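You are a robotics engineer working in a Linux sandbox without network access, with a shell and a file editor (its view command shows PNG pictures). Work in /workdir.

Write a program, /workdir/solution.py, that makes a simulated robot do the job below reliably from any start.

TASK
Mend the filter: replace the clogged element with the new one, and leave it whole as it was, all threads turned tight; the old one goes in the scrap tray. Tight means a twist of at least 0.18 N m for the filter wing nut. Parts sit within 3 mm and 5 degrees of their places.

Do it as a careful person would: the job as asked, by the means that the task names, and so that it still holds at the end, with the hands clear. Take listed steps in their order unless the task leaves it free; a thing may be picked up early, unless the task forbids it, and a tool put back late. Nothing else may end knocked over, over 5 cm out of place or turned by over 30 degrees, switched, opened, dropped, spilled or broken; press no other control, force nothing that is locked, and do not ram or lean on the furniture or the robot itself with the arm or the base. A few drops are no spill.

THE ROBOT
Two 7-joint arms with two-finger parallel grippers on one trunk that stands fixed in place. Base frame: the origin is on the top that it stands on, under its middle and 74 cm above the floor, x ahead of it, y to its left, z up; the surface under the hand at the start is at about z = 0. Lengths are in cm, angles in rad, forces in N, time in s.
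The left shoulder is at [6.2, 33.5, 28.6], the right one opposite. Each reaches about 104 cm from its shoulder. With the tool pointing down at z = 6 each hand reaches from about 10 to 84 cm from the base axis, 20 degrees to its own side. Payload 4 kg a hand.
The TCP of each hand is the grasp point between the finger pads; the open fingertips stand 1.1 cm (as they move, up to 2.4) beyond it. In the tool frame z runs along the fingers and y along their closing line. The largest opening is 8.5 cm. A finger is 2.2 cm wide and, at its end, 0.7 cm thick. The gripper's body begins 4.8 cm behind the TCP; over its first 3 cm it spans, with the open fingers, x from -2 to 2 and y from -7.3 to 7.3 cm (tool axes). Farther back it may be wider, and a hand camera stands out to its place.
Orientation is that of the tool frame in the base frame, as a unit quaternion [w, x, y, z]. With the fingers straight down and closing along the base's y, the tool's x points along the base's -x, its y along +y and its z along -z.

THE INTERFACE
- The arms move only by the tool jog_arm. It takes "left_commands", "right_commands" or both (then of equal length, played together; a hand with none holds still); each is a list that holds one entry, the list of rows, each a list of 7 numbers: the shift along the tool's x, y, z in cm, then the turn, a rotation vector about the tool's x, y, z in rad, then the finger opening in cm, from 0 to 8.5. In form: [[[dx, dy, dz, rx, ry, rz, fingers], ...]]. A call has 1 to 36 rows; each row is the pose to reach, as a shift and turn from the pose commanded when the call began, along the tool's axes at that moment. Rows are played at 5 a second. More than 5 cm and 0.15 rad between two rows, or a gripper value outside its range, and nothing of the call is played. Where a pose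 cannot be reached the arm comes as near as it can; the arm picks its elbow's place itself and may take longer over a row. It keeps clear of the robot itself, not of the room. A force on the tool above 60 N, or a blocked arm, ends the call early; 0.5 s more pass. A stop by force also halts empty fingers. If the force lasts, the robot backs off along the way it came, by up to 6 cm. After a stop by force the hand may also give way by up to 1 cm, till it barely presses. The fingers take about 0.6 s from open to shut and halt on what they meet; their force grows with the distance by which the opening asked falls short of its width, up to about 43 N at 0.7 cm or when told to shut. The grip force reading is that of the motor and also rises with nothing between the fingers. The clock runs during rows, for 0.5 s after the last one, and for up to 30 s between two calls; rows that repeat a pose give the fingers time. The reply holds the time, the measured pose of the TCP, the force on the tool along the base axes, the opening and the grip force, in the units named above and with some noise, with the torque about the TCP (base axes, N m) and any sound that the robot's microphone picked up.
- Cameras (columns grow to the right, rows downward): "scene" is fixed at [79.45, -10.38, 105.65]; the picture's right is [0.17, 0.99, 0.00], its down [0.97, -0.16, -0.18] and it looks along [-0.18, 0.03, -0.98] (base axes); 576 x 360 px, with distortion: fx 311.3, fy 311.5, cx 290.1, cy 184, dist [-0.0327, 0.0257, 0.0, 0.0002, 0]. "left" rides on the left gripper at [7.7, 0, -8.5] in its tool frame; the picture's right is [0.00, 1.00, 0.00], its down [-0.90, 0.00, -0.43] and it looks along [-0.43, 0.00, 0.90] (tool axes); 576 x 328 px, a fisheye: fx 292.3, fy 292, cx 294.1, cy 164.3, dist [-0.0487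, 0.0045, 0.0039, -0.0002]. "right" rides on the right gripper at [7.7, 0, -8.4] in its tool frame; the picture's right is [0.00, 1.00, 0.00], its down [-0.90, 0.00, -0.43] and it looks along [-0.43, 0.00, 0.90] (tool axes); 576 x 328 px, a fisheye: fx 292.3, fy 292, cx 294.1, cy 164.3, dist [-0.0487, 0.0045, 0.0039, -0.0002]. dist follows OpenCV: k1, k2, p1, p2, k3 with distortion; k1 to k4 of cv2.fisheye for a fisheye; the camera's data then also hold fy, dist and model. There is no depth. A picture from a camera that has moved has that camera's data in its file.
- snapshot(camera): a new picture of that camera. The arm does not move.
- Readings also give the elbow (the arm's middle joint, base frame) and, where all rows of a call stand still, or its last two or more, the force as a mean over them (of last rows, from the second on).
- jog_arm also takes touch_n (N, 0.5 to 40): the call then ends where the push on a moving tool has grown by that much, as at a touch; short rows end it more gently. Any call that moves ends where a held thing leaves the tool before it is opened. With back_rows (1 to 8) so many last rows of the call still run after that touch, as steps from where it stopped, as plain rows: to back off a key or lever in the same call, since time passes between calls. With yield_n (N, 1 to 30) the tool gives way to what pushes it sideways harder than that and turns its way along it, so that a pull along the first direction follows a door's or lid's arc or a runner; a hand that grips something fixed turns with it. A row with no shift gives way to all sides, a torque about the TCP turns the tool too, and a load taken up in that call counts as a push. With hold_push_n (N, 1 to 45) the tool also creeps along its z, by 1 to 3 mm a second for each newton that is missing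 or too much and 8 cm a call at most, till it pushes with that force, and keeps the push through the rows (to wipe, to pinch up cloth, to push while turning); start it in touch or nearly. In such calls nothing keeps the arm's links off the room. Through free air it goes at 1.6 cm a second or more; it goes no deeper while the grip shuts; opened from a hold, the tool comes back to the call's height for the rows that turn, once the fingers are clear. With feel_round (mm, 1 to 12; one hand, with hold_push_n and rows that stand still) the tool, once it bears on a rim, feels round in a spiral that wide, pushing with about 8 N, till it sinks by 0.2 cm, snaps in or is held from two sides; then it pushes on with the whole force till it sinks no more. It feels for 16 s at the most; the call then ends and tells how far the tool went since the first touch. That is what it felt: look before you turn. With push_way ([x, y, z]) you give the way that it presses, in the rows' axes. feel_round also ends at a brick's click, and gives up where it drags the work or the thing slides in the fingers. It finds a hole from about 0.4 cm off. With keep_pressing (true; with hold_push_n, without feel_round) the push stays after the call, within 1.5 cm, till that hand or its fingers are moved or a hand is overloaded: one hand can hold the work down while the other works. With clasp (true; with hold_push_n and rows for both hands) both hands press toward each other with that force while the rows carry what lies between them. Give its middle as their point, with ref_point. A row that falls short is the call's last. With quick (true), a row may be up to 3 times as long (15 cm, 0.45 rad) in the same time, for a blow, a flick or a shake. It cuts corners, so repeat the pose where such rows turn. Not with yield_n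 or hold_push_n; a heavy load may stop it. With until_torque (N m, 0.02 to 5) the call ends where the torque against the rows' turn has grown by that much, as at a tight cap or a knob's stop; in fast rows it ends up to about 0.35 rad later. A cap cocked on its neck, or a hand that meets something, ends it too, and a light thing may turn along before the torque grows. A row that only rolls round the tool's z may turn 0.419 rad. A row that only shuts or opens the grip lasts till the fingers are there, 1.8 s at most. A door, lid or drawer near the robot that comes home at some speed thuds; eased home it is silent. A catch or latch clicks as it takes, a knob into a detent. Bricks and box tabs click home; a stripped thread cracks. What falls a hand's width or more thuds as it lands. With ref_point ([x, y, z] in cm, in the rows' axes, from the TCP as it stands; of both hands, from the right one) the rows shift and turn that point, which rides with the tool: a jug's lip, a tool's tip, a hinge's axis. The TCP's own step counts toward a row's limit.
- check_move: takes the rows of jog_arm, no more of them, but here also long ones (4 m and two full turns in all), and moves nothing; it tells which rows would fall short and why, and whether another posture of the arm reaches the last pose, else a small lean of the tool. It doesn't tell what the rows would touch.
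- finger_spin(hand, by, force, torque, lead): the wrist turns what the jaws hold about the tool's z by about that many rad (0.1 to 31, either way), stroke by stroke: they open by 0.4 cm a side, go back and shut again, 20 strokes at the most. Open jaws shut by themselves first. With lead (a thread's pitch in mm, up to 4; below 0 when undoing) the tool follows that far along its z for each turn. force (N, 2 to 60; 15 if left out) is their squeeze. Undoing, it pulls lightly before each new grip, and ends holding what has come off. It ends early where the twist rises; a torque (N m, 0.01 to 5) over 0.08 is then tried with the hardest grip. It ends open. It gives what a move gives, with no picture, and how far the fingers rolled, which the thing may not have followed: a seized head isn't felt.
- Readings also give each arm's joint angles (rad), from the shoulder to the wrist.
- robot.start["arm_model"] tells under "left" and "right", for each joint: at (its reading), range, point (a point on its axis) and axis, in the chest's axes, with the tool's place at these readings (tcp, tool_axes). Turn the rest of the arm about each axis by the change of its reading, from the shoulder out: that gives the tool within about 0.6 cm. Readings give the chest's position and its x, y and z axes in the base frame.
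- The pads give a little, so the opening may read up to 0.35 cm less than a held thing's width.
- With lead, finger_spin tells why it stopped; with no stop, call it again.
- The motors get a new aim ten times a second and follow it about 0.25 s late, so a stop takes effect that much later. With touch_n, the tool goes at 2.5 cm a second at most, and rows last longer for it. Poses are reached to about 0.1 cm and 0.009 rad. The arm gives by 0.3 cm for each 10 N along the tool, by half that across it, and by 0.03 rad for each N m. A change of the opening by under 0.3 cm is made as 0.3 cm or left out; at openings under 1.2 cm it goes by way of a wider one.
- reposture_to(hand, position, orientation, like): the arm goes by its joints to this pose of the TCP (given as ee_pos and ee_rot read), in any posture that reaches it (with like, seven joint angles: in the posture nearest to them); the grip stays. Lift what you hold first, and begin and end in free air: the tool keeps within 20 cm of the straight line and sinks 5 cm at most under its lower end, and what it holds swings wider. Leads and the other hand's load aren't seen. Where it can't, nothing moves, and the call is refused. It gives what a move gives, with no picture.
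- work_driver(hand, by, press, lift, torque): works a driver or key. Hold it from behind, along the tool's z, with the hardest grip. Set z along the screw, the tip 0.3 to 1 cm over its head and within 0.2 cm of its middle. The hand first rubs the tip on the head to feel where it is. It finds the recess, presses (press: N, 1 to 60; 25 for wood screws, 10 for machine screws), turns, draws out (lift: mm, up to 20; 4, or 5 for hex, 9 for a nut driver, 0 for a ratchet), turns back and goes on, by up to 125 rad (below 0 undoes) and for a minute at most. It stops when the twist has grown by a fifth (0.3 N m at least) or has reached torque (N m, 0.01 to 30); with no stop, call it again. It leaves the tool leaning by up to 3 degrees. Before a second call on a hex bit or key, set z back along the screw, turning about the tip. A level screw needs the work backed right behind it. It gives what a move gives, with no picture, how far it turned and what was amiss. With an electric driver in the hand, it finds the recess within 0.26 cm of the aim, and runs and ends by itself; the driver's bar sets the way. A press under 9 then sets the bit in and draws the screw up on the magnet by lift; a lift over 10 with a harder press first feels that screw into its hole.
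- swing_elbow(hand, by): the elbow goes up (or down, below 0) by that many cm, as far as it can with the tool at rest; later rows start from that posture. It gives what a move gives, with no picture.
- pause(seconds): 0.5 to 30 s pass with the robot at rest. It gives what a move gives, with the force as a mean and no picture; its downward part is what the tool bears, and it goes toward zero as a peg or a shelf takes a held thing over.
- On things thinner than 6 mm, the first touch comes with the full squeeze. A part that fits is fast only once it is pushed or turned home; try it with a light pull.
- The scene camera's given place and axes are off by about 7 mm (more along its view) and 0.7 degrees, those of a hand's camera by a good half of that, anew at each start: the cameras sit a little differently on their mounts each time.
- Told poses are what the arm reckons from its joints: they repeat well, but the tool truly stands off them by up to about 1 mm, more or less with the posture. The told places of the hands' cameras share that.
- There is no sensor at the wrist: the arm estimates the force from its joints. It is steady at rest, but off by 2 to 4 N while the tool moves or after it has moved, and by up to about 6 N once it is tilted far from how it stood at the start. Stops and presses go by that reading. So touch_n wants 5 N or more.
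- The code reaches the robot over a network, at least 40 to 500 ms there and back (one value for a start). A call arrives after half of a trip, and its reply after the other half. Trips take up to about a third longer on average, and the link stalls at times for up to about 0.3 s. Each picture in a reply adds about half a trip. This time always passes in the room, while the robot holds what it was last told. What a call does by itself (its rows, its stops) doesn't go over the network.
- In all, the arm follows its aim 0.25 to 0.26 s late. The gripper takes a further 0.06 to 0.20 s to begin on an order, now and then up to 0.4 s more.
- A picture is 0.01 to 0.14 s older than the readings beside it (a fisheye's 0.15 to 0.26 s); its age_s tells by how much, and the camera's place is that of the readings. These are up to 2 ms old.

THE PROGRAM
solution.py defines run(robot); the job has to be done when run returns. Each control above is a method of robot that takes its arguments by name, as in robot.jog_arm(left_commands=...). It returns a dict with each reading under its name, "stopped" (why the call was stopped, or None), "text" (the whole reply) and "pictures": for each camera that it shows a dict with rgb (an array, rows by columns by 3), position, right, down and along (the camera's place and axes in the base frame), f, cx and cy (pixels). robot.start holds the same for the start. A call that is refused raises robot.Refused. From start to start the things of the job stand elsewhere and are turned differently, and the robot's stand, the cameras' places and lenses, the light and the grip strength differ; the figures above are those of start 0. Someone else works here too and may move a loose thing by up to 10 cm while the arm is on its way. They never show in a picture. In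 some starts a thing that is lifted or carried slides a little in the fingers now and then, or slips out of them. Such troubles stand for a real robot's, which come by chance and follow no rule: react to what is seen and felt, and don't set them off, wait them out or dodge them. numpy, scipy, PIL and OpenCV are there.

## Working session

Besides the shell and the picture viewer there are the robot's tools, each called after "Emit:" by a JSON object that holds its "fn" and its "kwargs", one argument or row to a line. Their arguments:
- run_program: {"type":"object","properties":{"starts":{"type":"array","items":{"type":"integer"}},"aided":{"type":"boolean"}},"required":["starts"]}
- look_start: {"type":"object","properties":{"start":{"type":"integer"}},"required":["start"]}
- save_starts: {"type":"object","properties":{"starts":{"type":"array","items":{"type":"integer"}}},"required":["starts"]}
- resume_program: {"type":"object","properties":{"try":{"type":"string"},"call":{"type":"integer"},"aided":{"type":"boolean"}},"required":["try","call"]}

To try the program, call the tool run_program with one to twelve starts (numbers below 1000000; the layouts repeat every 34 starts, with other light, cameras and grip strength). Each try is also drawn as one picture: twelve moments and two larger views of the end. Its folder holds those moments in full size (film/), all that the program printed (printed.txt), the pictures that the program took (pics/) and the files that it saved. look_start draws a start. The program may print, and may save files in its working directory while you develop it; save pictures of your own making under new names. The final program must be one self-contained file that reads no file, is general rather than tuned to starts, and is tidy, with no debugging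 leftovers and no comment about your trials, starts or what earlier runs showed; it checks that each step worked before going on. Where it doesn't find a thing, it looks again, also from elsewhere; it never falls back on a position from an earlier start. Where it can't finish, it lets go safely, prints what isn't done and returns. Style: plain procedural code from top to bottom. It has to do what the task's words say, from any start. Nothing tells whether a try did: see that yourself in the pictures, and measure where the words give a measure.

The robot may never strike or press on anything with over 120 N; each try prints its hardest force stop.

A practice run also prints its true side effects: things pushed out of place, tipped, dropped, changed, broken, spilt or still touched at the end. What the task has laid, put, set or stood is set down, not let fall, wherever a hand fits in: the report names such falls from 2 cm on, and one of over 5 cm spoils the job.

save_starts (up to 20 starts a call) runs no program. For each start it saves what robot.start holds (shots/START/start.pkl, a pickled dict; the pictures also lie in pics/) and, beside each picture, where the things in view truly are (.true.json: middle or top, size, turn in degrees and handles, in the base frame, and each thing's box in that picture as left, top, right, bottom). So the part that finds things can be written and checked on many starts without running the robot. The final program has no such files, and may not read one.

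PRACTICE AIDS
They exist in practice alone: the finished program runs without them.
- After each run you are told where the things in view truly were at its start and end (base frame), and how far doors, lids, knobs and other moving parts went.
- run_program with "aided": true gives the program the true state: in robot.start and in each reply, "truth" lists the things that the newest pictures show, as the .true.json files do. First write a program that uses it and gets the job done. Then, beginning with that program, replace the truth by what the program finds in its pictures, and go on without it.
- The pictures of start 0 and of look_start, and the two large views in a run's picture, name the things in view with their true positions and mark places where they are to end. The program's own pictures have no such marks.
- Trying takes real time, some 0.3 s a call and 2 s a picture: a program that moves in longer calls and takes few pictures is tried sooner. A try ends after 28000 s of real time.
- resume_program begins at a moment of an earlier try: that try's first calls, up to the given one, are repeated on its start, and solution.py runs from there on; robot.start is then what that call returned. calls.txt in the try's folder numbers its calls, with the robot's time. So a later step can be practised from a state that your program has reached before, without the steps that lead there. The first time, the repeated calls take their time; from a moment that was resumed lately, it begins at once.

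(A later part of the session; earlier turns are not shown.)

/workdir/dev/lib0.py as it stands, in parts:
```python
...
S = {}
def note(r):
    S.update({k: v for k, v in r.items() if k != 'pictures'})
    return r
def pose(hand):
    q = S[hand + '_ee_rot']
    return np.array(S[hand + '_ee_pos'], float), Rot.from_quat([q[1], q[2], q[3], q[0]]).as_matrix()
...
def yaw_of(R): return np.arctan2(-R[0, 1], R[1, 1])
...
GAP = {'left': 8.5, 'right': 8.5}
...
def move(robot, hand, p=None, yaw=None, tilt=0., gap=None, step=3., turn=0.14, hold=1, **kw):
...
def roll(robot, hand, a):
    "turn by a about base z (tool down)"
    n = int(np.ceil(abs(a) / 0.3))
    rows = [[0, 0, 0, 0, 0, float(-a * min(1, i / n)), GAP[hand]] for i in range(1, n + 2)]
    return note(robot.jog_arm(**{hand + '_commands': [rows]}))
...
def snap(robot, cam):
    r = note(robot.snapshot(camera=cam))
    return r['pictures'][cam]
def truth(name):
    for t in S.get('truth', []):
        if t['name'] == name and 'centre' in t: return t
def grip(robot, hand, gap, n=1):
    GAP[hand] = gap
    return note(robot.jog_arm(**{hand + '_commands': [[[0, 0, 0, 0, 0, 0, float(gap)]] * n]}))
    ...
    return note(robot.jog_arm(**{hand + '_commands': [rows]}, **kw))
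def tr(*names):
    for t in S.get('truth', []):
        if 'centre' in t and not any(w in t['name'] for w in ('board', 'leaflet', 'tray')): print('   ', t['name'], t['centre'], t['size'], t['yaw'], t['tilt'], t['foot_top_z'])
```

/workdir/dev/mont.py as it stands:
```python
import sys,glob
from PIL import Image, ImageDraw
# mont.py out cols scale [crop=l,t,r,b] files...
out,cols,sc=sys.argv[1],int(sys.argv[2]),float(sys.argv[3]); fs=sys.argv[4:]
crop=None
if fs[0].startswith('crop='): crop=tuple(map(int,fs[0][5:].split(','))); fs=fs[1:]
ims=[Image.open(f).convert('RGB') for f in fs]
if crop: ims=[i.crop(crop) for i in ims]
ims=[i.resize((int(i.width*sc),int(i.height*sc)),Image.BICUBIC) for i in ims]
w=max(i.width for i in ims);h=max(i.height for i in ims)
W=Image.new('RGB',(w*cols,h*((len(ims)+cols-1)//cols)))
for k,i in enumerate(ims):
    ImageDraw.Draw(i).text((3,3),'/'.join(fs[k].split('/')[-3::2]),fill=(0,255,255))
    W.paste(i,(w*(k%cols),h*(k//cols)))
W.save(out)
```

Emit:
{"fn": "resume_program", "kwargs": {
  "try": "006_start1",
  "call": 136,
  "aided": true
}}

```text
start 1: the program ran to its end; ended at 370 s after 45 calls; force stops 0; side effects: none; picture: runs/008_start1/film.png
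truly, at the start (base frame, cm): new element middle [72.7, 26.4, 4.6], turned 180.0 degrees; filter canister middle [47.0, 21.5, 10.5], turned 180.0 degrees; filter wing nut middle [47.0, 21.5, 16.6], turned 180.0 degrees; scrap tray top [23.5, 13.5, 1.9], turned 180.0 degrees; oil filter leaflet middle [45.1, -14.2, 13.3], turned -176.0 degrees; scrap tray middle [23.5, 13.5, 2.9], turned 180.0 degrees; oil filter base middle [47.0, 21.5, 8.9], turned 180.0 degrees; oil filter parts board middle [47.0, 18.5, 1.1], turned 180.0 degrees
truly, at the end (base frame, cm): new element middle [72.7, 26.4, 4.6], turned 180.0 degrees; filter spring middle [47.1, 21.5, 12.6], turned -180.0 degrees; filter canister middle [62.0, 10.0, 6.5], turned -180.0 degrees; filter wing nut middle [33.0, 28.0, 2.7], turned -23.0 degrees; clogged element middle [47.1, 21.5, 8.6], turned 180.0 degrees; scrap tray top [23.5, 13.5, 1.9], turned 180.0 degrees; oil filter base middle [47.0, 21.5, 8.9], turned 180.0 degrees; oil filter parts board middle [47.0, 18.5, 1.1], turned 180.0 degrees; scrap tray middle [23.5, 13.5, 2.9], turned 180.0 degrees; oil filter leaflet middle [45.1, -14.2, 13.3], turned -176.0 degrees
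] yaw 3.140 F [1.2, -0.4, -1.2] T [-0.02, 0.2, -0.2] gap 3.0 34.0 q [0.11, 0.949, -0.642, 1.107, 0.539, 1.244, -0.71] stop stopped in row 11 (left hand): the force on the tool changed by as much as was asked; the commanded pose now lies on the row's line, as far along as the tool got
    new element [72.7, 26.4, 4.6] [5.4, 5.1, 6.2] 180.0 0 [1.5, 7.7]
    filter spring [47.1, 21.5, 12.6] [2.5, 2.5, 1.8] -180.0 0 [11.7, 13.5]
    filter canister [62.0, 10.0, 6.5] [7.5, 7.5, 10.0] -180.0 0 [1.5, 11.5]
    filter wing nut [33.0, 28.0, 2.7] [4.6, 1.8, 2.3] -23.0 0 [1.5, 3.8]
    clogged element [47.1, 21.5, 8.6] [5.4, 5.1, 6.2] 180.0 0 [5.5, 11.7]
    oil filter base [47.0, 21.5, 8.9] [14.4, 9.6, 14.7] 180.0 0 [1.5, 16.2]
    new element [72.7, 26.4, 4.6] [5.4, 5.1, 6.2] 180.0 0 [1.5, 7.7]
    filter spring [47.1, 21.5, 12.6] [2.5, 2.5, 1.8] -180.0 0 [11.7, 13.5]
    filter canister [62.0, 10.0, 6.5] [7.5, 7.5, 10.0] -180.0 0 [1.5, 11.5]
    filter wing nut [33.0, 28.0, 2.7] [4.6, 1.8, 2.3] -23.0 0 [1.5, 3.8]
    clogged element [47.1, 21.5, 8.6] [5.4, 5.1, 6.2] 180.0 0 [5.5, 11.7]
    oil filter base [47.0, 21.5, 8.9] [14.4, 9.6, 14.7] 180.0 0 [1.5, 16.2]
    new element [72.7, 26.4, 4.6] [5.4, 5.1, 6.2] 180.0 0 [1.5, 7.7]
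    filter spring [47.1, 21.5, 12.6] [2.5, 2.5, 1.8] -180.0 0 [11.7, 13.5]
    filter canister [62.0, 10.0, 6.5] [7.5, 7.5, 10.0] -180.0 0 [1.5, 11.5]
    filter wing nut [33.0, 28.0, 2.7] [4.6, 1.8, 2.3] -23.0 0 [1.5, 3.8]
    clogged element [47.1, 21.5, 8.6] [5.4, 5.1, 6.2] 180.0 0 [5.5, 11.7]
    oil filter base [47.0, 21.5, 8.9] [14.4, 9.6, 14.7] 180.0 0 [1.5, 16.2]
    new element [72.7, 26.4, 4.6] [5.4, 5.1, 6.2] 180.0 0 [1.5, 7.7]
    filter spring [47.1, 21.5, 12.6] [2.5, 2.5, 1.8] -180.0 0 [11.7, 13.5]
    filter canister [62.0, 10.0, 6.5] [7.5, 7.5, 10.0] -180.0 0 [1.5, 11.5]
    filter wing nut [33.0, 28.0, 2.7] [4.6, 1.8, 2.3] -23.0 0 [1.5, 3.8]
    clogged element [47.1, 21.5, 8.6] [5.4, 5.1, 6.2] 180.0 0 [5.5, 11.7]
    oil filter base [47.0, 21.5, 8.9] [14.4, 9.6, 14.7] 180.0 0 [1.5, 16.2]
    new element [72.7, 26.4, 4.6] [5.4, 5.1, 6.2] 180.0 0 [1.5, 7.7]
    filter spring [47.1, 21.5, 12.6] [2.5, 2.5, 1.8] -180.0 0 [11.7, 13.5]
    filter canister [62.0, 10.0, 6.5] [7.5, 7.5, 10.0] -180.0 0 [1.5, 11.5]
    filter wing nut [33.0, 28.0, 2.7] [4.6, 1.8, 2.3] -23.0 0 [1.5, 3.8]
    clogged element [47.1, 21.5, 8.6] [5.4, 5.1, 6.2] 180.0 0 [5.5, 11.7]
    oil filter base [47.0, 21.5, 8.9] [14.4, 9.6, 14.7] 180.0 0 [1.5, 16.2]
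```

```bash
cd /workdir; grep -vE "^    " runs/008_start1/printed.txt | cut -c1-120;  python3 dev/mont.py dev/a.png 5 1.7 crop=184,50,404,328 $(ls runs/008_start1/pics/*left.png | tail -13); tail -3 runs/008_start1/calls.txt
```

```text
g t 295.6 p [47.   21.51 18.68] yaw 3.140 F [0.1, -1.3, 0.5] T [0.43, 0.0, -0.19] gap 1.64 33.5 q [-0.236, 0.51, -0.735,
lift t 298.1 p [46.96 21.5  20.  ] yaw 3.140 F [1.5, -0.7, -1.3] T [0.26, 0.33, -0.01] gap 1.64 33.5 q [-0.234, 0.496, -
set t 309.5 p [32.95 28.04  4.02] yaw 3.140 F [-0.6, -1.1, 1.1] T [0.3, -0.12, -0.04] gap 1.64 33.5 q [-0.11, 0.536, -0.
g boss t 325.4 p [46.99 21.5  16.66] yaw -3.142 F [-0.9, -0.3, -0.1] T [0.2, -0.09, 0.03] gap 3.0 33.5 q [-0.223, 0.546,
lift t 329.9 p [47.04 21.5  28.99] yaw 3.140 F [-0.3, 0.7, -2.3] T [0.17, -0.1, -0.13] gap 3.0 33.4 q [-0.283, 0.412, -0
set t 340.1 p [62.06  9.92 12.65] yaw 3.140 F [1.2, -0.4, -1.2] T [-0.02, 0.2, -0.2] gap 3.0 34.0 q [0.11, 0.949, -0.642
179 365.3 s jog_arm
180 367.7 s jog_arm
181 370.1 s jog_arm
```

View /workdir/dev/a.png

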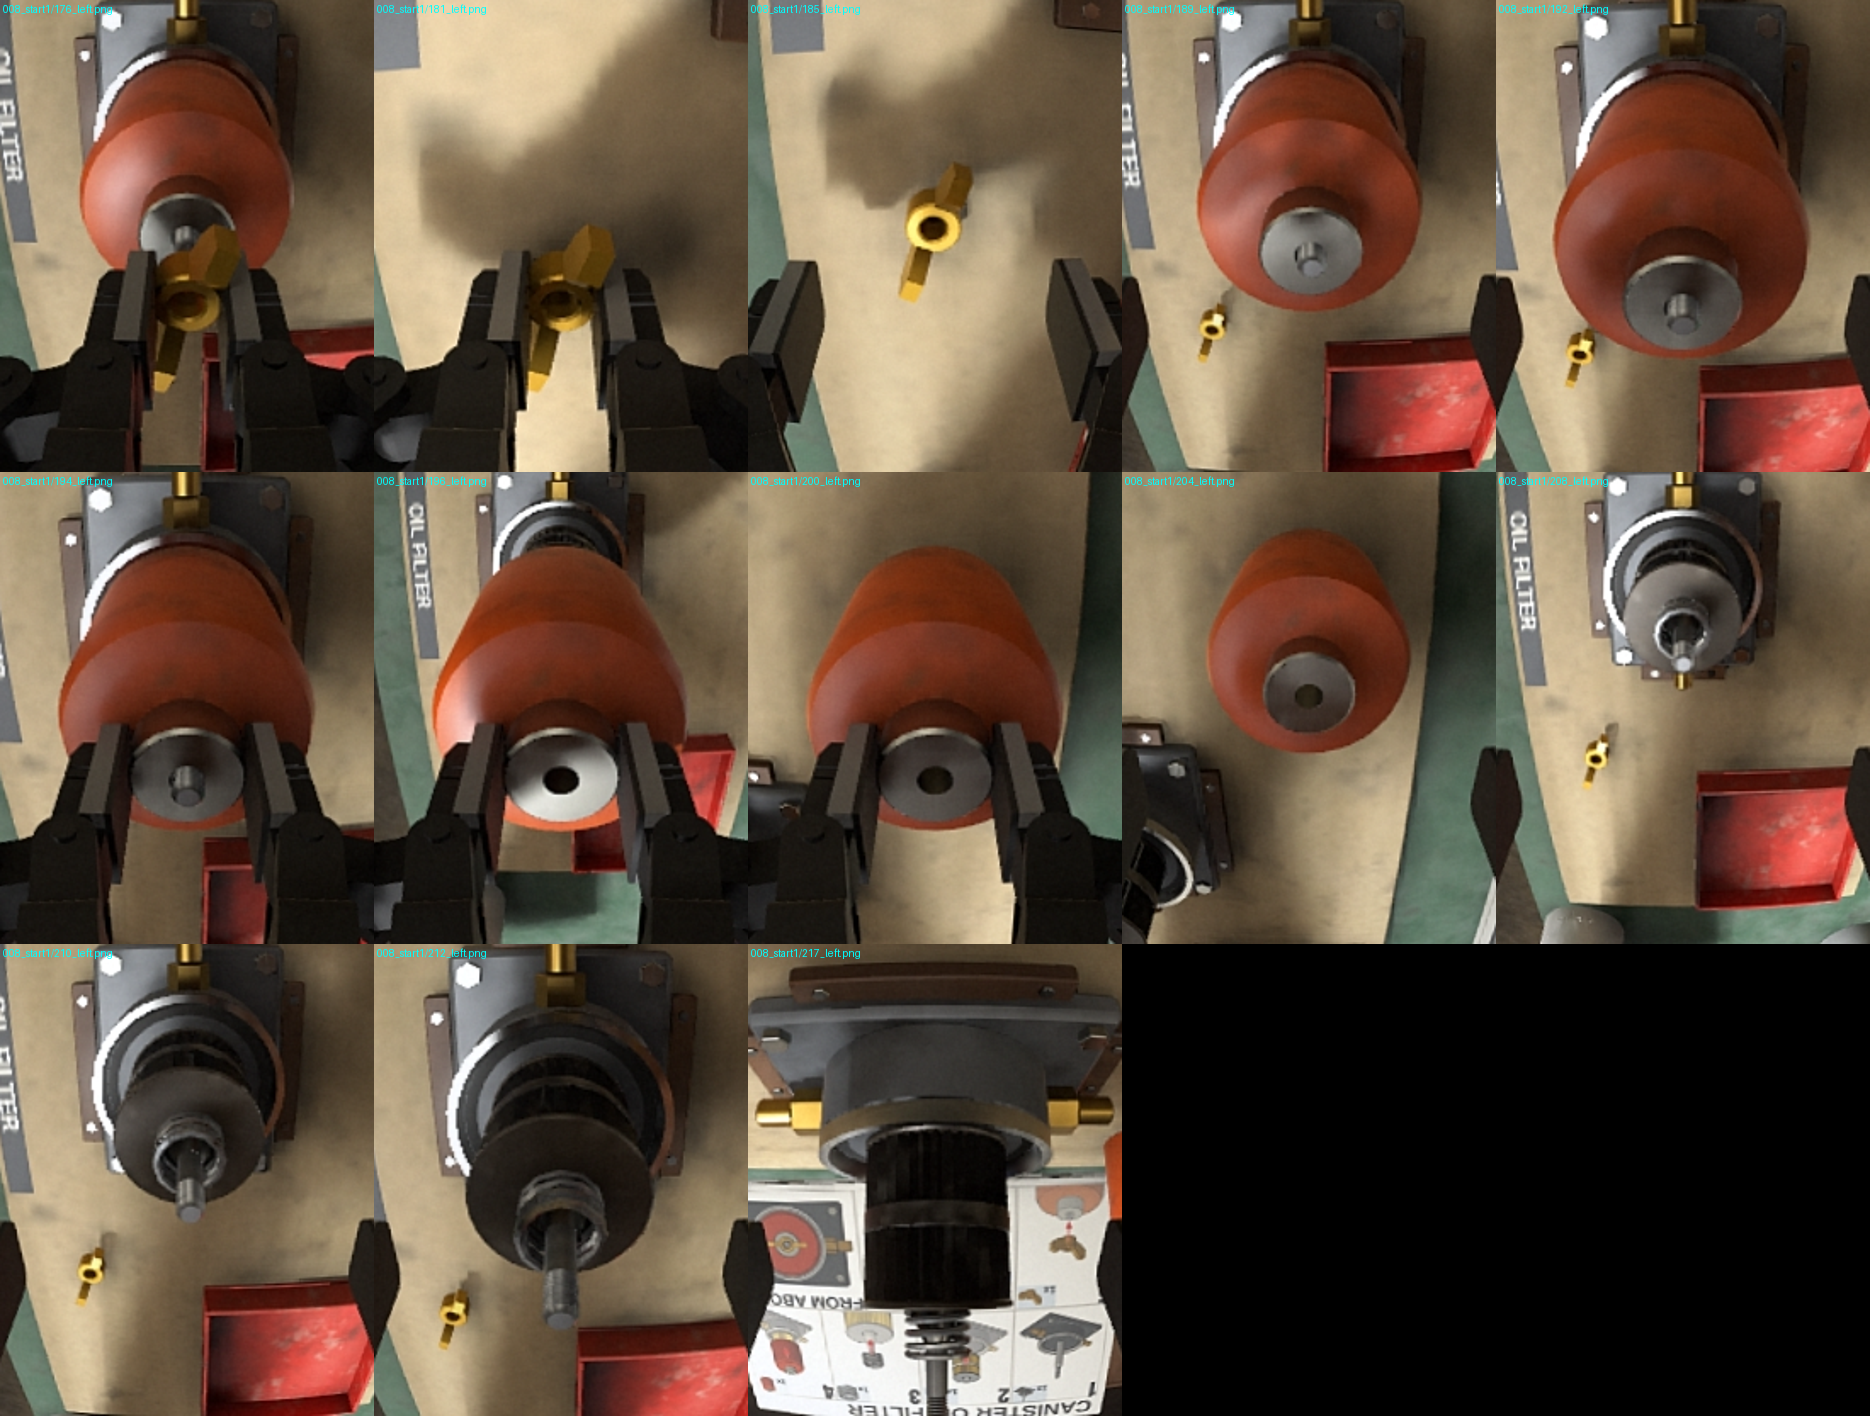

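```bash
cd /workdir; python3 - <<'E'
s=open('dev/lib0.py').read()
s=s[:s.index('def tr(')]+'''def tr(*names):
    for t in S.get('truth', []):
        if 'centre' in t and any(w in t['name'] for w in names): print('   ', t['name'], t['centre'], t['yaw'], t['tilt'], t['foot_top_z'])
def show(tag, hand='left'):
    p, R = pose(hand)
    print(tag, 't', S['clock'], 'p', p, 'yaw %.3f' % yaw_of(R), 'F', S[hand + '_wrist_force'], 'Tz', S[hand + '_torque'][2], 'gap', S[hand + '_finger_gap'], S[hand + '_finger_force'], 'stop', (S['stopped'] or '')[:60], [l for l in S['text'].split('\\n') if 'sound' in l or 'hear' in l])
'''
open('dev/lib0.py','w').write(s)
E
cat > dev/e5.py <<'E'
def run(robot):
    note(robot.start)
    h = 'left'; GAP[h] = 5; D = np.pi
    def go(x, y, z, **k): return move(robot, h, [x, y, z], D, **k)
    go(47.1, 21.5, 22); go(47.1, 21.5, 14.3); snap(robot, h)
    grip(robot, h, 0, 2); show('g spring'); snap(robot, h); tr('spring')
    go(47.1, 21.5, 20, step=1); snap(robot, h); tr('spring')
    go(24, 28, 20); go(24, 28, 4.7); go(24, 28, 3.5, step=0.1, touch_n=5); show('set spring')
    grip(robot, h, 5); go(24, 28, 8); snap(robot, h); tr('spring')
    go(24, 28, 22, gap=7.5); go(47.1, 21.5, 22); go(47.1, 21.5, 11.9); snap(robot, h)
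    grip(robot, h, 0, 2); show('g old'); snap(robot, h); tr('clog')
    go(47.1, 21.5, 24.5, step=1); show('lift'); snap(robot, h); tr('clog')
    go(23.5, 13.5, 24.5); go(23.5, 13.5, 9); go(23.5, 13.5, 7.5, step=0.1, touch_n=5); show('set old')
    grip(robot, h, 7.5); go(23.5, 13.5, 14); snap(robot, h); tr('clog')
    go(23.5, 13.5, 24); go(47, 21.5, 24); go(47, 21.5, 18); snap(robot, h)
    roll(robot, h, np.pi / 2)
    move(robot, h, [47, 33, 20], 1.5*np.pi, -0.8)
    move(robot, h, [47, 28, 13], 1.5*np.pi, -0.8); snap(robot, h)
    move(robot, h, [47, 33, 20], 1.5*np.pi, -0.8)
    go(47, 21.5, 24); go(72.7, 26.4, 20); go(72.7, 26.4, 7.9); snap(robot, h)
    grip(robot, h, 0, 2); show('g new'); snap(robot, h); tr('new')
    go(72.7, 26.4, 12); go(68, 26.4, 24.5); go(47, 21.5, 24.5); go(47, 21.5, 23.2); snap(robot, h); tr('new')
    go(47, 21.5, 12.5, step=0.4, touch_n=6); show('new down')
    go(47, 21.5, 11.2, step=0.1, touch_n=6); show('new down')
    grip(robot, h, 7.5); go(47, 21.5, 20); snap(robot, h); tr('new')
    go(24, 28, 20, gap=5); go(24, 28, 4.1); grip(robot, h, 0, 2); show('g spring')
    go(24, 28, 20); go(47, 21.5, 20); go(47, 21.5, 19.3); snap(robot, h)
    go(47, 21.5, 13.8, step=0.3, touch_n=6); show('spring down')
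    grip(robot, h, 5); go(47, 21.5, 20); snap(robot, h); tr('spring')
    go(62, 10, 20, gap=6); go(62, 10, 12.66); grip(robot, h, 0, 2); show('g can')
    go(62, 10, 29); go(47, 21.5, 29); go(47, 21.5, 20);
    go(47, 21.5, 16, step=0.15, touch_n=6); show('can down')
    grip(robot, h, 6); go(47, 21.5, 20); snap(robot, h); tr('can')
    go(33, 28, 20, gap=5); go(33, 28, 4.0); grip(robot, h, 0, 2); show('g nut')
    go(33, 28, 20); go(47, 21.5, 20); go(47, 21.5, 19.3); snap(robot, h); tr('nut')
E
cat dev/lib0.py dev/e5.py > solution.py
```

```text
(no output)
```

Emit:
{"fn": "resume_program", "kwargs": {
  "try": "008_start1",
  "call": 181,
  "aided": true
}}

```text
start 1: the program crashed; ended at 390 s after 12 calls; force stops 0; side effects: of spring is still touched; picture: runs/009_start1/film.png
truly, at the start (base frame, cm): new element middle [72.7, 26.4, 4.6], turned 180.0 degrees; filter canister middle [47.0, 21.5, 10.5], turned 180.0 degrees; filter wing nut middle [47.0, 21.5, 16.6], turned 180.0 degrees; scrap tray top [23.5, 13.5, 1.9], turned 180.0 degrees; oil filter leaflet middle [45.1, -14.2, 13.3], turned -176.0 degrees; scrap tray middle [23.5, 13.5, 2.9], turned 180.0 degrees; oil filter base middle [47.0, 21.5, 8.9], turned 180.0 degrees; oil filter parts board middle [47.0, 18.5, 1.1], turned 180.0 degrees
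truly, at the end (base frame, cm): new element middle [72.7, 26.4, 4.6], turned 180.0 degrees; filter spring middle [24.3, 27.9, 9.4], turned 179.0 degrees; filter canister middle [62.0, 10.0, 6.5], turned -180.0 degrees; filter wing nut middle [33.0, 28.0, 2.7], turned -23.0 degrees; clogged element middle [47.1, 21.5, 8.6], turned 180.0 degrees; scrap tray top [23.5, 13.5, 1.9], turned 180.0 degrees; scrap tray middle [23.5, 13.5, 2.9], turned 180.0 degrees; oil filter base middle [47.0, 21.5, 8.9], turned 180.0 degrees; oil filter parts board middle [47.0, 18.5, 1.1], turned 180.0 degrees
g spring t 375.7 p [47.08 21.49 14.28] yaw -3.134 F [1.2, -1.0, -0.6] Tz 0.09 gap 2.48 33.5 stop  []
    filter spring [47.1, 21.5, 12.6] -180.0 0 [11.7, 13.5]
    filter spring [47.1, 21.5, 18.3] 180.0 0 [17.4, 19.2]
Traceback (most recent call last):
  File "solution.py", line 74, in run
    go(24, 28, 20); go(24, 28, 4.7); go(24, 28, 3.5, step=0.1, touch_n=5); show('set spring')
                                     ~~^^^^^^^^^^^^^^^^^^^^^^^^^^^^^^^^^^
  File "solution.py", line 70, in go
    def go(x, y, z, **k): return move(robot, h, [x, y, z], D, **k)
                                 ~~~~^^^^^^^^^^^^^^^^^^^^^^^^^^^^^
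  File "solution.py", line 37, in move
    r = note(robot.jog_arm(**{hand + '_commands': [rows]}, **kw))
             ~~~~~~~~~~~~~^^^^^^^^^^^^^^^^^^^^^^^^^^^^^^^^^^^^^^
Refused: row 1 steps farther than a row can; nothing moved
```

```bash
cd /workdir; tail -5 runs/009_start1/calls.txt; cat > dev/e6.py <<'E'
def run(robot):
    note(robot.start); print(robot.start['text'][:900])
    h = 'left'; GAP[h] = 0
    r = robot.check_move(left_commands=[[[0,0,5,0,0,0,0]]]); print(r)
    r = robot.check_move(left_commands=[[[0,0,-5,0,0,0,0],[10,0,-5,0,0,0,0],[70,0,-5,0,0,0,0]]]); print(r)
E
cat dev/lib0.py dev/e6.py > solution.py
```

```text
188 379.3 s snapshot
189 382.5 s jog_arm
190 384.8 s jog_arm
191 387.7 s jog_arm
192 388.8 s jog_arm
```

Emit:
{"fn": "resume_program", "kwargs": {
  "try": "009_start1",
  "call": 192,
  "aided": true
}}

```text
start 1: the program ran to its end; ended at 390 s after 2 calls; force stops 0; side effects: of spring is still touched; picture: runs/010_start1/film.png
truly, at the start (base frame, cm): new element middle [72.7, 26.4, 4.6], turned 180.0 degrees; filter canister middle [47.0, 21.5, 10.5], turned 180.0 degrees; filter wing nut middle [47.0, 21.5, 16.6], turned 180.0 degrees; scrap tray top [23.5, 13.5, 1.9], turned 180.0 degrees; oil filter leaflet middle [45.1, -14.2, 13.3], turned -176.0 degrees; scrap tray middle [23.5, 13.5, 2.9], turned 180.0 degrees; oil filter base middle [47.0, 21.5, 8.9], turned 180.0 degrees; oil filter parts board middle [47.0, 18.5, 1.1], turned 180.0 degrees
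truly, at the end (base frame, cm): new element middle [72.7, 26.4, 4.6], turned 180.0 degrees; filter spring middle [24.3, 27.9, 9.4], turned 179.0 degrees; filter canister middle [62.0, 10.0, 6.5], turned -180.0 degrees; filter wing nut middle [33.0, 28.0, 2.7], turned -23.0 degrees; clogged element middle [47.1, 21.5, 8.6], turned 180.0 degrees; scrap tray top [23.5, 13.5, 1.9], turned 180.0 degrees; scrap tray middle [23.5, 13.5, 2.9], turned 180.0 degrees; oil filter base middle [47.0, 21.5, 8.9], turned 180.0 degrees; oil filter parts board middle [47.0, 18.5, 1.1], turned 180.0 degrees
_top_z': [8.5, 10.4]}, {'name': 'filter canister', 'centre': [62.0, 10.0, 6.5], 'size': [7.5, 7.5, 10.0], 'yaw': -180.0, 'tilt': 0, 'foot_top_z': [1.5, 11.5]}, {'name': 'filter wing nut', 'centre': [33.0, 28.0, 2.7], 'size': [4.6, 1.8, 2.3], 'yaw': -23.0, 'tilt': 0, 'foot_top_z': [1.5, 3.8]}, {'name': 'clogged element', 'centre': [47.1, 21.5, 8.6], 'size': [5.4, 5.1, 6.2], 'yaw': 180.0, 'tilt': 0, 'foot_top_z': [5.5, 11.7]}, {'name': 'scrap tray', 'top': [23.5, 13.5, 1.9], 'size': [13.8, 12.8], 'yaw': 180.0}, {'name': 'scrap tray', 'centre': [23.5, 13.5, 2.9], 'size': [15.0, 14.0, 2.8], 'yaw': 180.0, 'tilt': 0, 'foot_top_z': [1.5, 4.3]}, {'name': 'oil filter base', 'centre': [47.0, 21.5, 8.9], 'size': [14.4, 9.6, 14.7], 'yaw': 180.0, 'tilt': 0, 'foot_top_z': [1.5, 16.2]}, {'name': 'oil filter parts board', 'centre': [47.0, 18.5, 1.1], 'size': [68.0, 30.0, 2.2], 'yaw': 180.0, 'tilt': 0, 'foot_top_z': [0.0, 2.2]}], 'pictures': {}}
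{'stopped': None, 'text': 'left hand would fall short: row 3 (row 3: joint 4 at its end (1 is at the shoulder); short by 17.4 cm and 0.0 rad; no clear posture reaches the last pose from here)', 'left hand would fall short': 'row 3 (row 3: joint 4 at its end (1 is at the shoulder); short by 17.4 cm and 0.0 rad; no clear posture reaches the last pose from here)', 'truth': [{'name': 'new element', 'centre': [72.7, 26.4, 4.6], 'size': [5.4, 5.1, 6.2], 'yaw': 180.0, 'tilt': 0, 'foot_top_z': [1.5, 7.7]}, {'name': 'filter spring', 'centre': [24.3, 27.9, 9.4], 'size': [2.5, 2.5, 1.8], 'yaw': 179.0, 'tilt': 1, 'foot_top_z': [8.5, 10.4]}, {'name': 'filter canister', 'centre': [62.0, 10.0, 6.5], 'size': [7.5, 7.5, 10.0], 'yaw': -180.0, 'tilt': 0, 'foot_top_z': [1.5, 11.5]}, {'name': 'filter wing nut', 'centre': [33.0, 28.0, 2.7], 'size': [4.6, 1.8, 2.3], 'yaw': -23.0, 'tilt': 0, 'foot_top_z': [1.5, 3.8]}, {'name': 'clogged element', 'centre': [47.1, 21.5, 8.6], 'size': [5.4, 5.1, 6.2], 'yaw': 180.0, 'tilt': 0, 'foot_top_z': [5.5, 11.7]}, {'name': 'scrap tray', 'top': [23.5, 13.5, 1.9], 'size': [13.8, 12.8], 'yaw': 180.0}, {'name': 'scrap tray', 'centre': [23.5, 13.5, 2.9], 'size': [15.0, 14.0, 2.8], 'yaw': 180.0, 'tilt': 0, 'foot_top_z': [1.5, 4.3]}, {'name': 'oil filter base', 'centre': [47.0, 21.5, 8.9], 'size': [14.4, 9.6, 14.7], 'yaw': 180.0, 'tilt': 0, 'foot_top_z': [1.5, 16.2]}, {'name': 'oil filter parts board', 'centre': [47.0, 18.5, 1.1], 'size': [68.0, 30.0, 2.2], 'yaw': 180.0, 'tilt': 0, 'foot_top_z': [0.0, 2.2]}], 'pictures': {}}
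```

```bash
cd /workdir; head -c 1300 runs/010_start1/printed.txt
```

```text
clock: 388.8
left_ee_pos: [24.33, 27.93, 11.11]
left_ee_rot: [0.002, 1.0, -0.002, -0.003]
left_wrist_force: [-0.2, -0.3, -1.2]
left_torque: [0.21, -0.01, -0.07]
left_finger_gap: 2.48
left_finger_force: 33.9
left_joint angles: [-0.81, 0.618, -1.517, 2.531, 0.909, 0.813, -1.415]
left_elbow: [21.61, 51.11, 63.21]
left hand out of reach, approached as far as the arm can: row 1 (row 1: joint 4 at its end (1 is at the shoulder); short by 2.6 cm and 0.0 rad)
right_ee_pos: [25.01, -39.95, 41.96]
right_ee_rot: [0.0, 0.0, 1.0, 0.0]
right_wrist_force: [-1.1, 0.4, 0.8]
right_torque: [-0.2, -0.22, -0.02]
right_finger_gap: 8.52
right_finger_force: 0.1
right_joint angles: [0.668, -0.387, 0.586, 1.733, 0.213, 1.733, 3.058]
right_elbow: [-5.8, -43.21, 67.7]
left joints allow a turn about the tool's z of: [4.887, -2.443]
chest position: [-0.01, 0.0, 28.58]
chest axes: [[1.0, 0.0, 0.0], [0.0, 1.0, 0.0], [0
{'stopped': None, 'text': 'left hand would fall short: row 1 (row 1: joint 4 at its end (1 is at the shoulder); short by 4.7 cm and 0.0 rad; no clear posture reaches the last pose from here; it does with the tool turned by [0.262, 0.0, 0.0] rad about the base axes)', 'left hand would fall short': 'row 1 (row 1: joint 4 at its end (1 is at the shoulder); short by 4.7 cm and 0.0 rad; no clear postu
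```

```bash
cd /workdir; python3 - <<'E'
s=open('dev/e5.py').read()
a=s.index("    go(47.1, 21.5, 22); go(47.1, 21.5, 14.3)"); b=s.index("    go(24, 28, 20); go(24, 28, 4.7)")
s=s[:a]+"    GAP[h] = 0\n"+s[b:]
s=s.replace('24, 28,','41, 8,')
open('dev/e5.py','w').write(s)
E
cat dev/lib0.py dev/e5.py > solution.py
```

```text
(no output)
```

Emit:
{"fn": "resume_program", "kwargs": {
  "try": "009_start1",
  "call": 188,
  "aided": true
}}

```text
start 1: the program ran to its end; ended at 525 s after 73 calls; force stops 0; side effects: of nut is still touched; picture: runs/011_start1/film.png
truly, at the start (base frame, cm): new element middle [72.7, 26.4, 4.6], turned 180.0 degrees; filter canister middle [47.0, 21.5, 10.5], turned 180.0 degrees; filter wing nut middle [47.0, 21.5, 16.6], turned 180.0 degrees; scrap tray top [23.5, 13.5, 1.9], turned 180.0 degrees; oil filter leaflet middle [45.1, -14.2, 13.3], turned -176.0 degrees; scrap tray middle [23.5, 13.5, 2.9], turned 180.0 degrees; oil filter base middle [47.0, 21.5, 8.9], turned 180.0 degrees; oil filter parts board middle [47.0, 18.5, 1.1], turned 180.0 degrees
truly, at the end (base frame, cm): new element middle [47.0, 21.5, 8.6], turned 180.0 degrees; filter spring middle [47.0, 21.5, 12.6], turned 180.0 degrees; filter canister middle [71.3, 8.2, 6.5], turned -180.0 degrees; filter wing nut middle [46.9, 21.6, 18.0], turned -22.0 degrees; clogged element middle [23.5, 13.5, 5.0], turned 180.0 degrees; scrap tray top [23.5, 13.5, 1.9], turned 180.0 degrees; oil filter base middle [47.0, 21.5, 8.9], turned 180.0 degrees; oil filter parts board middle [47.0, 18.5, 1.1], turned 180.0 degrees; scrap tray middle [23.5, 13.5, 2.9], turned 180.0 degrees; oil filter leaflet middle [45.1, -14.2, 13.3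], turned -176.0 degrees
set spring t 386.9 p [41.04  7.96  4.09] yaw 3.140 F [-2.2, -1.9, 0.8] Tz -0.04 gap 2.48 33.5 stop stopped in row 9 (left hand): the force on the tool changed  []
    filter spring [41.0, 8.0, 2.4] 180.0 0 [1.5, 3.3]
g old t 400.3 p [47.05 21.41 11.94] yaw 3.138 F [-0.8, -1.2, -1.4] Tz -0.05 gap 5.12 34.2 stop  []
    clogged element [47.1, 21.4, 8.6] 180.0 0 [5.5, 11.7]
lift t 404.8 p [47.12 21.59 24.46] yaw -3.136 F [-0.6, -2.3, -3.4] Tz -0.27 gap 5.12 33.5 stop  []
    clogged element [47.1, 21.6, 21.1] 180.0 1 [18.0, 24.2]
set old t 413.6 p [23.52 13.5   8.33] yaw 3.140 F [-1.2, -1.7, -0.6] Tz -0.02 gap 5.12 33.2 stop stopped in row 9 (left hand): the force on the tool changed  []
    clogged element [23.5, 13.5, 5.0] 180.0 0 [1.9, 8.1]
g new t 445.6 p [72.76 26.36  8.02] yaw -3.134 F [-0.4, -1.3, -0.9] Tz 0.0 gap 5.16 34.2 stop  []
    new element [72.7, 26.4, 4.6] 180.0 0 [1.5, 7.7]
    new element [47.0, 21.5, 19.8] 179.0 0 [16.7, 22.9]
new down t 461.6 p [46.97 21.51 12.48] yaw -3.142 F [-1.2, -0.1, -1.1] Tz 0.11 gap 5.16 33.9 stop  []
new down t 464.4 p [47.06 21.49 12.  ] yaw -3.142 F [-1.4, -2.0, 0.4] Tz 0.09 gap 5.16 33.8 stop stopped in row 9 (left hand): the force on the tool changed  []
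    new element [47.0, 21.5, 8.6] 180.0 0 [5.5, 11.7]
g spring t 475.3 p [41.05  8.    4.12] yaw -3.142 F [-1.1, 0.0, -0.2] Tz 0.03 gap 2.48 33.5 stop  []
spring down t 486.9 p [47.03 21.46 14.31] yaw 3.142 F [0.2, -1.8, 0.8] Tz -0.03 gap 2.48 33.9 stop stopped in row 20 (left hand): the force on the tool changed []
    filter spring [47.0, 21.5, 12.6] 180.0 0 [11.7, 13.5]
g can t 497.2 p [61.97 10.03 12.73] yaw -3.142 F [-0.3, -0.8, 0.1] Tz 0.16 gap 0.0 27.5 stop  []
can down t 507.8 p [47.03 21.52 18.59] yaw -3.142 F [0.5, -0.3, 0.0] Tz 0.06 gap 0.0 27.6 stop stopped in row 13 (left hand): the force on the tool changed []
    filter canister [71.3, 8.2, 6.5] -180.0 0 [1.5, 11.5]
g nut t 518.0 p [33.   28.1   4.04] yaw -3.142 F [2.2, -2.2, -0.2] Tz 0.07 gap 1.64 32.9 stop  []
    filter wing nut [46.9, 21.6, 18.0] -22.0 1 [16.8, 19.1]
```

```bash
cd /workdir; python3 dev/mont.py dev/a.png 5 1.7 crop=184,50,404,328 $(ls runs/009_start1/pics/*left.png | tail -3) $(ls runs/011_start1/pics/*left.png | tail -15 | head -12); grep -n "" runs/011_start1/calls.txt | tail -26 | cut -d: -f2 | tr '\n' ';'
```

```text
236 475.3 s jog_arm;237 477.6 s jog_arm;238 479.8 s jog_arm;239 481.2 s jog_arm;240 481.7 s snapshot;241 486.9 s jog_arm;242 488.5 s jog_arm;243 490.0 s jog_arm;244 490.6 s snapshot;245 493.4 s jog_arm;246 495.2 s jog_arm;247 497.2 s jog_arm;248 499.5 s jog_arm;249 502.2 s jog_arm;250 504.2 s jog_arm;251 507.8 s jog_arm;252 509.4 s jog_arm;253 510.8 s jog_arm;254 511.2 s snapshot;255 513.9 s jog_arm;256 516.2 s jog_arm;257 518.0 s jog_arm;258 520.5 s jog_arm;259 523.0 s jog_arm;260 524.4 s jog_arm;261 524.8 s snapshot;
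```

View /workdir/dev/a.png

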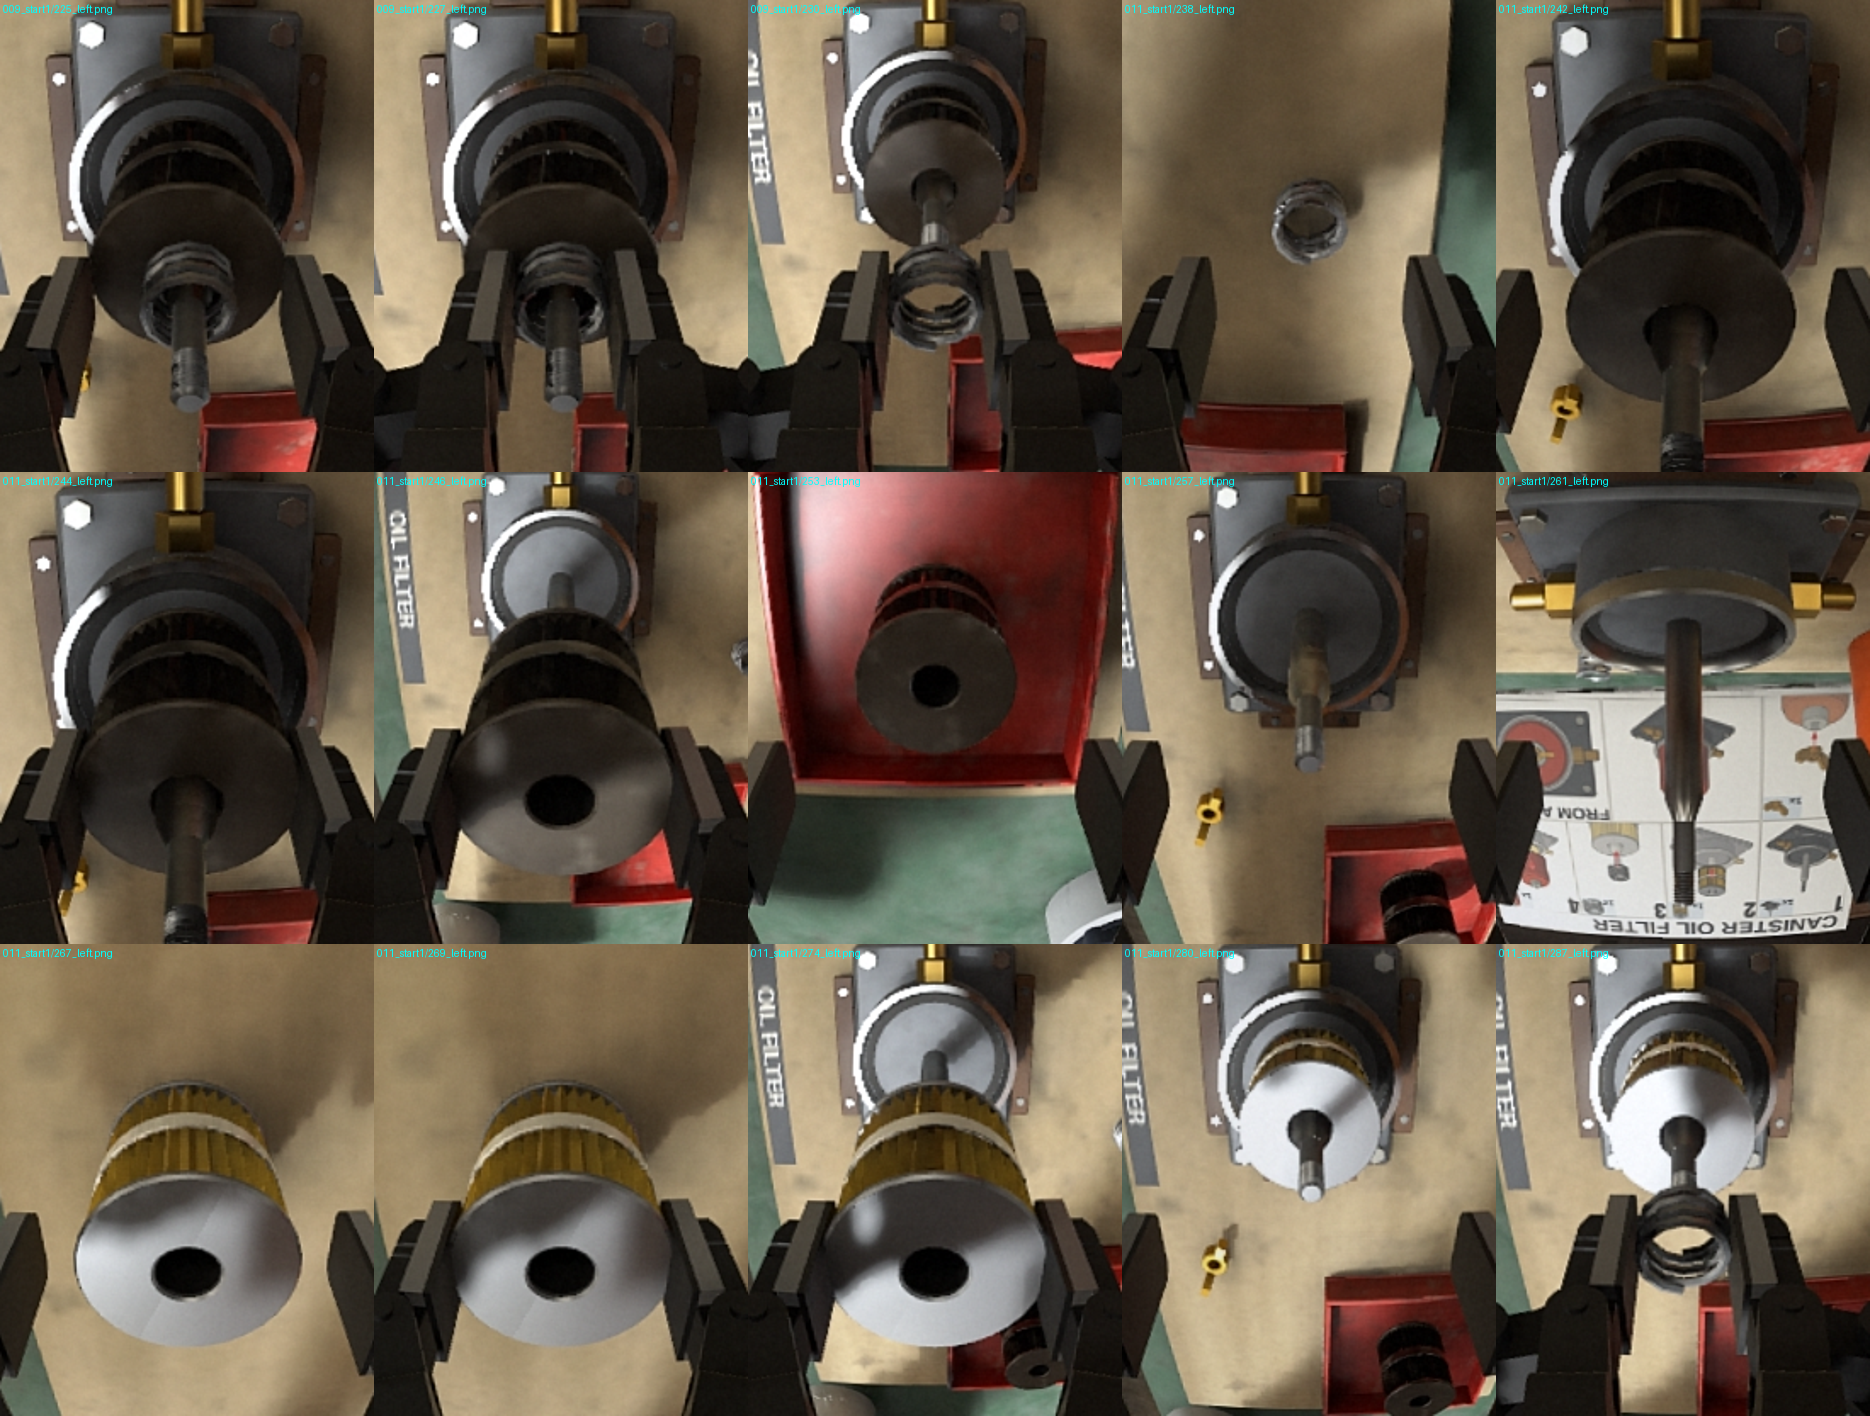

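```bash
cd /workdir; cat > dev/e7.py <<'E'
def run(robot):
    note(robot.start)
    h = 'left'; GAP[h] = 5; D = np.pi
    def go(x, y, z, **k): return move(robot, h, [x, y, z], D, **k)
    c = [62, 10]
    for i in range(3):
        go(c[0], c[1], 18, gap=6); snap(robot, h); tr('can'); c = truth('filter canister')['centre']
    go(c[0], c[1], 12.66); grip(robot, h, 0, 2); show('g can')
    go(c[0], c[1], 29); go(47, 21.5, 29); go(47, 21.5, 20)
    for dx, dy in ((0, 0), (.1, 0), (.2, 0), (0, .2), (-.3, 0), (0, -.3), (0, 0)):
        go(47 + dx, 21.5 + dy, 20); go(47 + dx, 21.5 + dy, 20); show('above %s %s' % (dx, dy))
        go(47 + dx, 21.5 + dy, 16.2, step=0.15, touch_n=8); show('   can down'); snap(robot, 'left'); tr('can', 'base')
        if (dx, dy) == (0, 0) and S['clock'] > 560: break
        p = pose(h)[0]; go(p[0], p[1], 20, step=0.5)
    grip(robot, h, 6); go(47, 21.5, 20); snap(robot, h); tr('can')
    c = [33, 28]
    for i in range(2):
        go(c[0], c[1], 20 if i == 0 else 10, gap=5); snap(robot, h); tr('nut'); c = truth('filter wing nut')['centre']
    go(c[0], c[1], 4.0); grip(robot, h, 0, 2); show('g nut')
    go(c[0], c[1], 20); go(47, 21.5, 20); go(47, 21.5, 19.3); snap(robot, h); tr('nut')
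    for dx, dy in ((0, 0), (.1, 0), (.2, 0), (0, .2), (-.3, 0), (0, -.3), (0, 0)):
        go(47 + dx, 21.5 + dy, 19.3); go(47 + dx, 21.5 + dy, 19.3); show('above %s %s' % (dx, dy))
        go(47 + dx, 21.5 + dy, 18, step=0.06, touch_n=6); show('   nut down'); snap(robot, 'left'); tr('nut', 'base')
        p = pose(h)[0]; go(p[0], p[1], 19.3, step=0.3)
E
cat dev/lib0.py dev/e7.py > solution.py
```

```text
(no output)
```

Emit:
{"fn": "resume_program", "kwargs": {
  "try": "011_start1",
  "call": 244,
  "aided": true
}}

```text
start 1: the program ran to its end; ended at 674 s after 93 calls; force stops 0; side effects: of nut is still touched; picture: runs/012_start1/film.png
truly, at the start (base frame, cm): new element middle [72.7, 26.4, 4.6], turned 180.0 degrees; filter canister middle [47.0, 21.5, 10.5], turned 180.0 degrees; filter wing nut middle [47.0, 21.5, 16.6], turned 180.0 degrees; scrap tray top [23.5, 13.5, 1.9], turned 180.0 degrees; oil filter leaflet middle [45.1, -14.2, 13.3], turned -176.0 degrees; scrap tray middle [23.5, 13.5, 2.9], turned 180.0 degrees; oil filter base middle [47.0, 21.5, 8.9], turned 180.0 degrees; oil filter parts board middle [47.0, 18.5, 1.1], turned 180.0 degrees
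truly, at the end (base frame, cm): filter canister middle [47.0, 21.5, 10.5], turned -180.0 degrees; filter wing nut middle [46.9, 21.5, 17.9], turned -22.0 degrees; clogged element middle [23.5, 13.5, 5.0], turned 180.0 degrees; scrap tray top [23.5, 13.5, 1.9], turned 180.0 degrees; oil filter base middle [47.0, 21.5, 8.9], turned 180.0 degrees; oil filter parts board middle [47.0, 18.5, 1.1], turned 180.0 degrees; scrap tray middle [23.5, 13.5, 2.9], turned 180.0 degrees; oil filter leaflet middle [45.1, -14.2, 13.3], turned -176.0 degrees
.0 stop stopped in row 15 (left hand): the force on the tool changed []
    filter wing nut [47.0, 21.5, 17.3] -23.0 0 [16.2, 18.5]
    oil filter base [47.0, 21.5, 8.9] 180.0 0 [1.5, 16.2]
above 0.1 0 t 622.9 p [47.11 21.42 19.31] yaw 3.140 F [1.7, 0.0, -1.7] Tz 0.05 gap 1.68 34.0 stop  []
   nut down t 626.0 p [47.06 21.46 18.69] yaw 3.140 F [1.1, -3.0, 2.2] Tz 0.17 gap 1.64 33.4 stop stopped in row 11 (left hand): the force on the tool changed []
    filter wing nut [47.0, 21.5, 17.3] -23.0 0 [16.2, 18.5]
    oil filter base [47.0, 21.5, 8.9] 180.0 0 [1.5, 16.2]
above 0.2 0 t 631.4 p [47.26 21.47 19.26] yaw 3.140 F [-0.1, 0.2, -1.5] Tz -0.11 gap 1.64 34.2 stop  []
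   nut down t 634.4 p [47.13 21.47 18.7 ] yaw -3.134 F [0.3, -0.5, 0.0] Tz -0.02 gap 1.68 33.5 stop stopped in row 10 (left hand): the force on the tool changed []
    filter wing nut [47.0, 21.5, 17.3] -22.0 0 [16.2, 18.5]
    oil filter base [47.0, 21.5, 8.9] 180.0 0 [1.5, 16.2]
above 0 0.2 t 639.8 p [47.06 21.71 19.26] yaw 3.138 F [0.3, 0.4, -0.9] Tz -0.13 gap 1.68 33.8 stop  []
   nut down t 643.8 p [47.01 21.7  18.75] yaw -3.138 F [1.4, -1.4, 0.4] Tz 0.21 gap 1.68 34.0 stop stopped in row 15 (left hand): the force on the tool changed []
    filter wing nut [46.9, 21.7, 17.4] -22.0 0 [16.2, 18.5]
    oil filter base [47.0, 21.5, 8.9] 180.0 0 [1.5, 16.2]
above -0.3 0 t 648.8 p [46.69 21.49 19.29] yaw 3.140 F [0.2, 0.4, -1.3] Tz -0.25 gap 1.68 33.7 stop  []
   nut down t 652.8 p [46.67 21.52 18.76] yaw 3.140 F [-1.5, -0.8, 1.2] Tz -0.12 gap 1.68 33.9 stop stopped in row 15 (left hand): the force on the tool changed []
    filter wing nut [46.6, 21.5, 17.4] -22.0 1 [16.2, 18.5]
    oil filter base [47.0, 21.5, 8.9] 180.0 0 [1.5, 16.2]
above 0 -0.3 t 657.9 p [47.09 21.24 19.37] yaw -3.136 F [-0.3, -2.2, -0.3] Tz -0.17 gap 1.68 32.9 stop  []
   nut down t 662.2 p [46.98 21.18 18.75] yaw -3.136 F [0.1, -2.5, 0.4] Tz 0.06 gap 1.68 33.8 stop stopped in row 16 (left hand): the force on the tool changed []
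    filter wing nut [46.9, 21.2, 17.4] -22.0 0 [16.2, 18.5]
    oil filter base [47.0, 21.5, 8.9] 180.0 0 [1.5, 16.2]
above 0 0 t 667.3 p [47.02 21.48 19.31] yaw 3.138 F [1.7, -1.6, -0.6] Tz -0.09 gap 1.68 33.6 stop  []
   nut down t 671.7 p [47.08 21.48 18.69] yaw -3.134 F [0.7, -2.4, -0.1] Tz 0.08 gap 1.68 33.7 stop stopped in row 17 (left hand): the force on the tool changed []
    filter wing nut [47.0, 21.5, 17.3] -22.0 0 [16.2, 18.5]
    oil filter base [47.0, 21.5, 8.9] 180.0 0 [1.5, 16.2]
```

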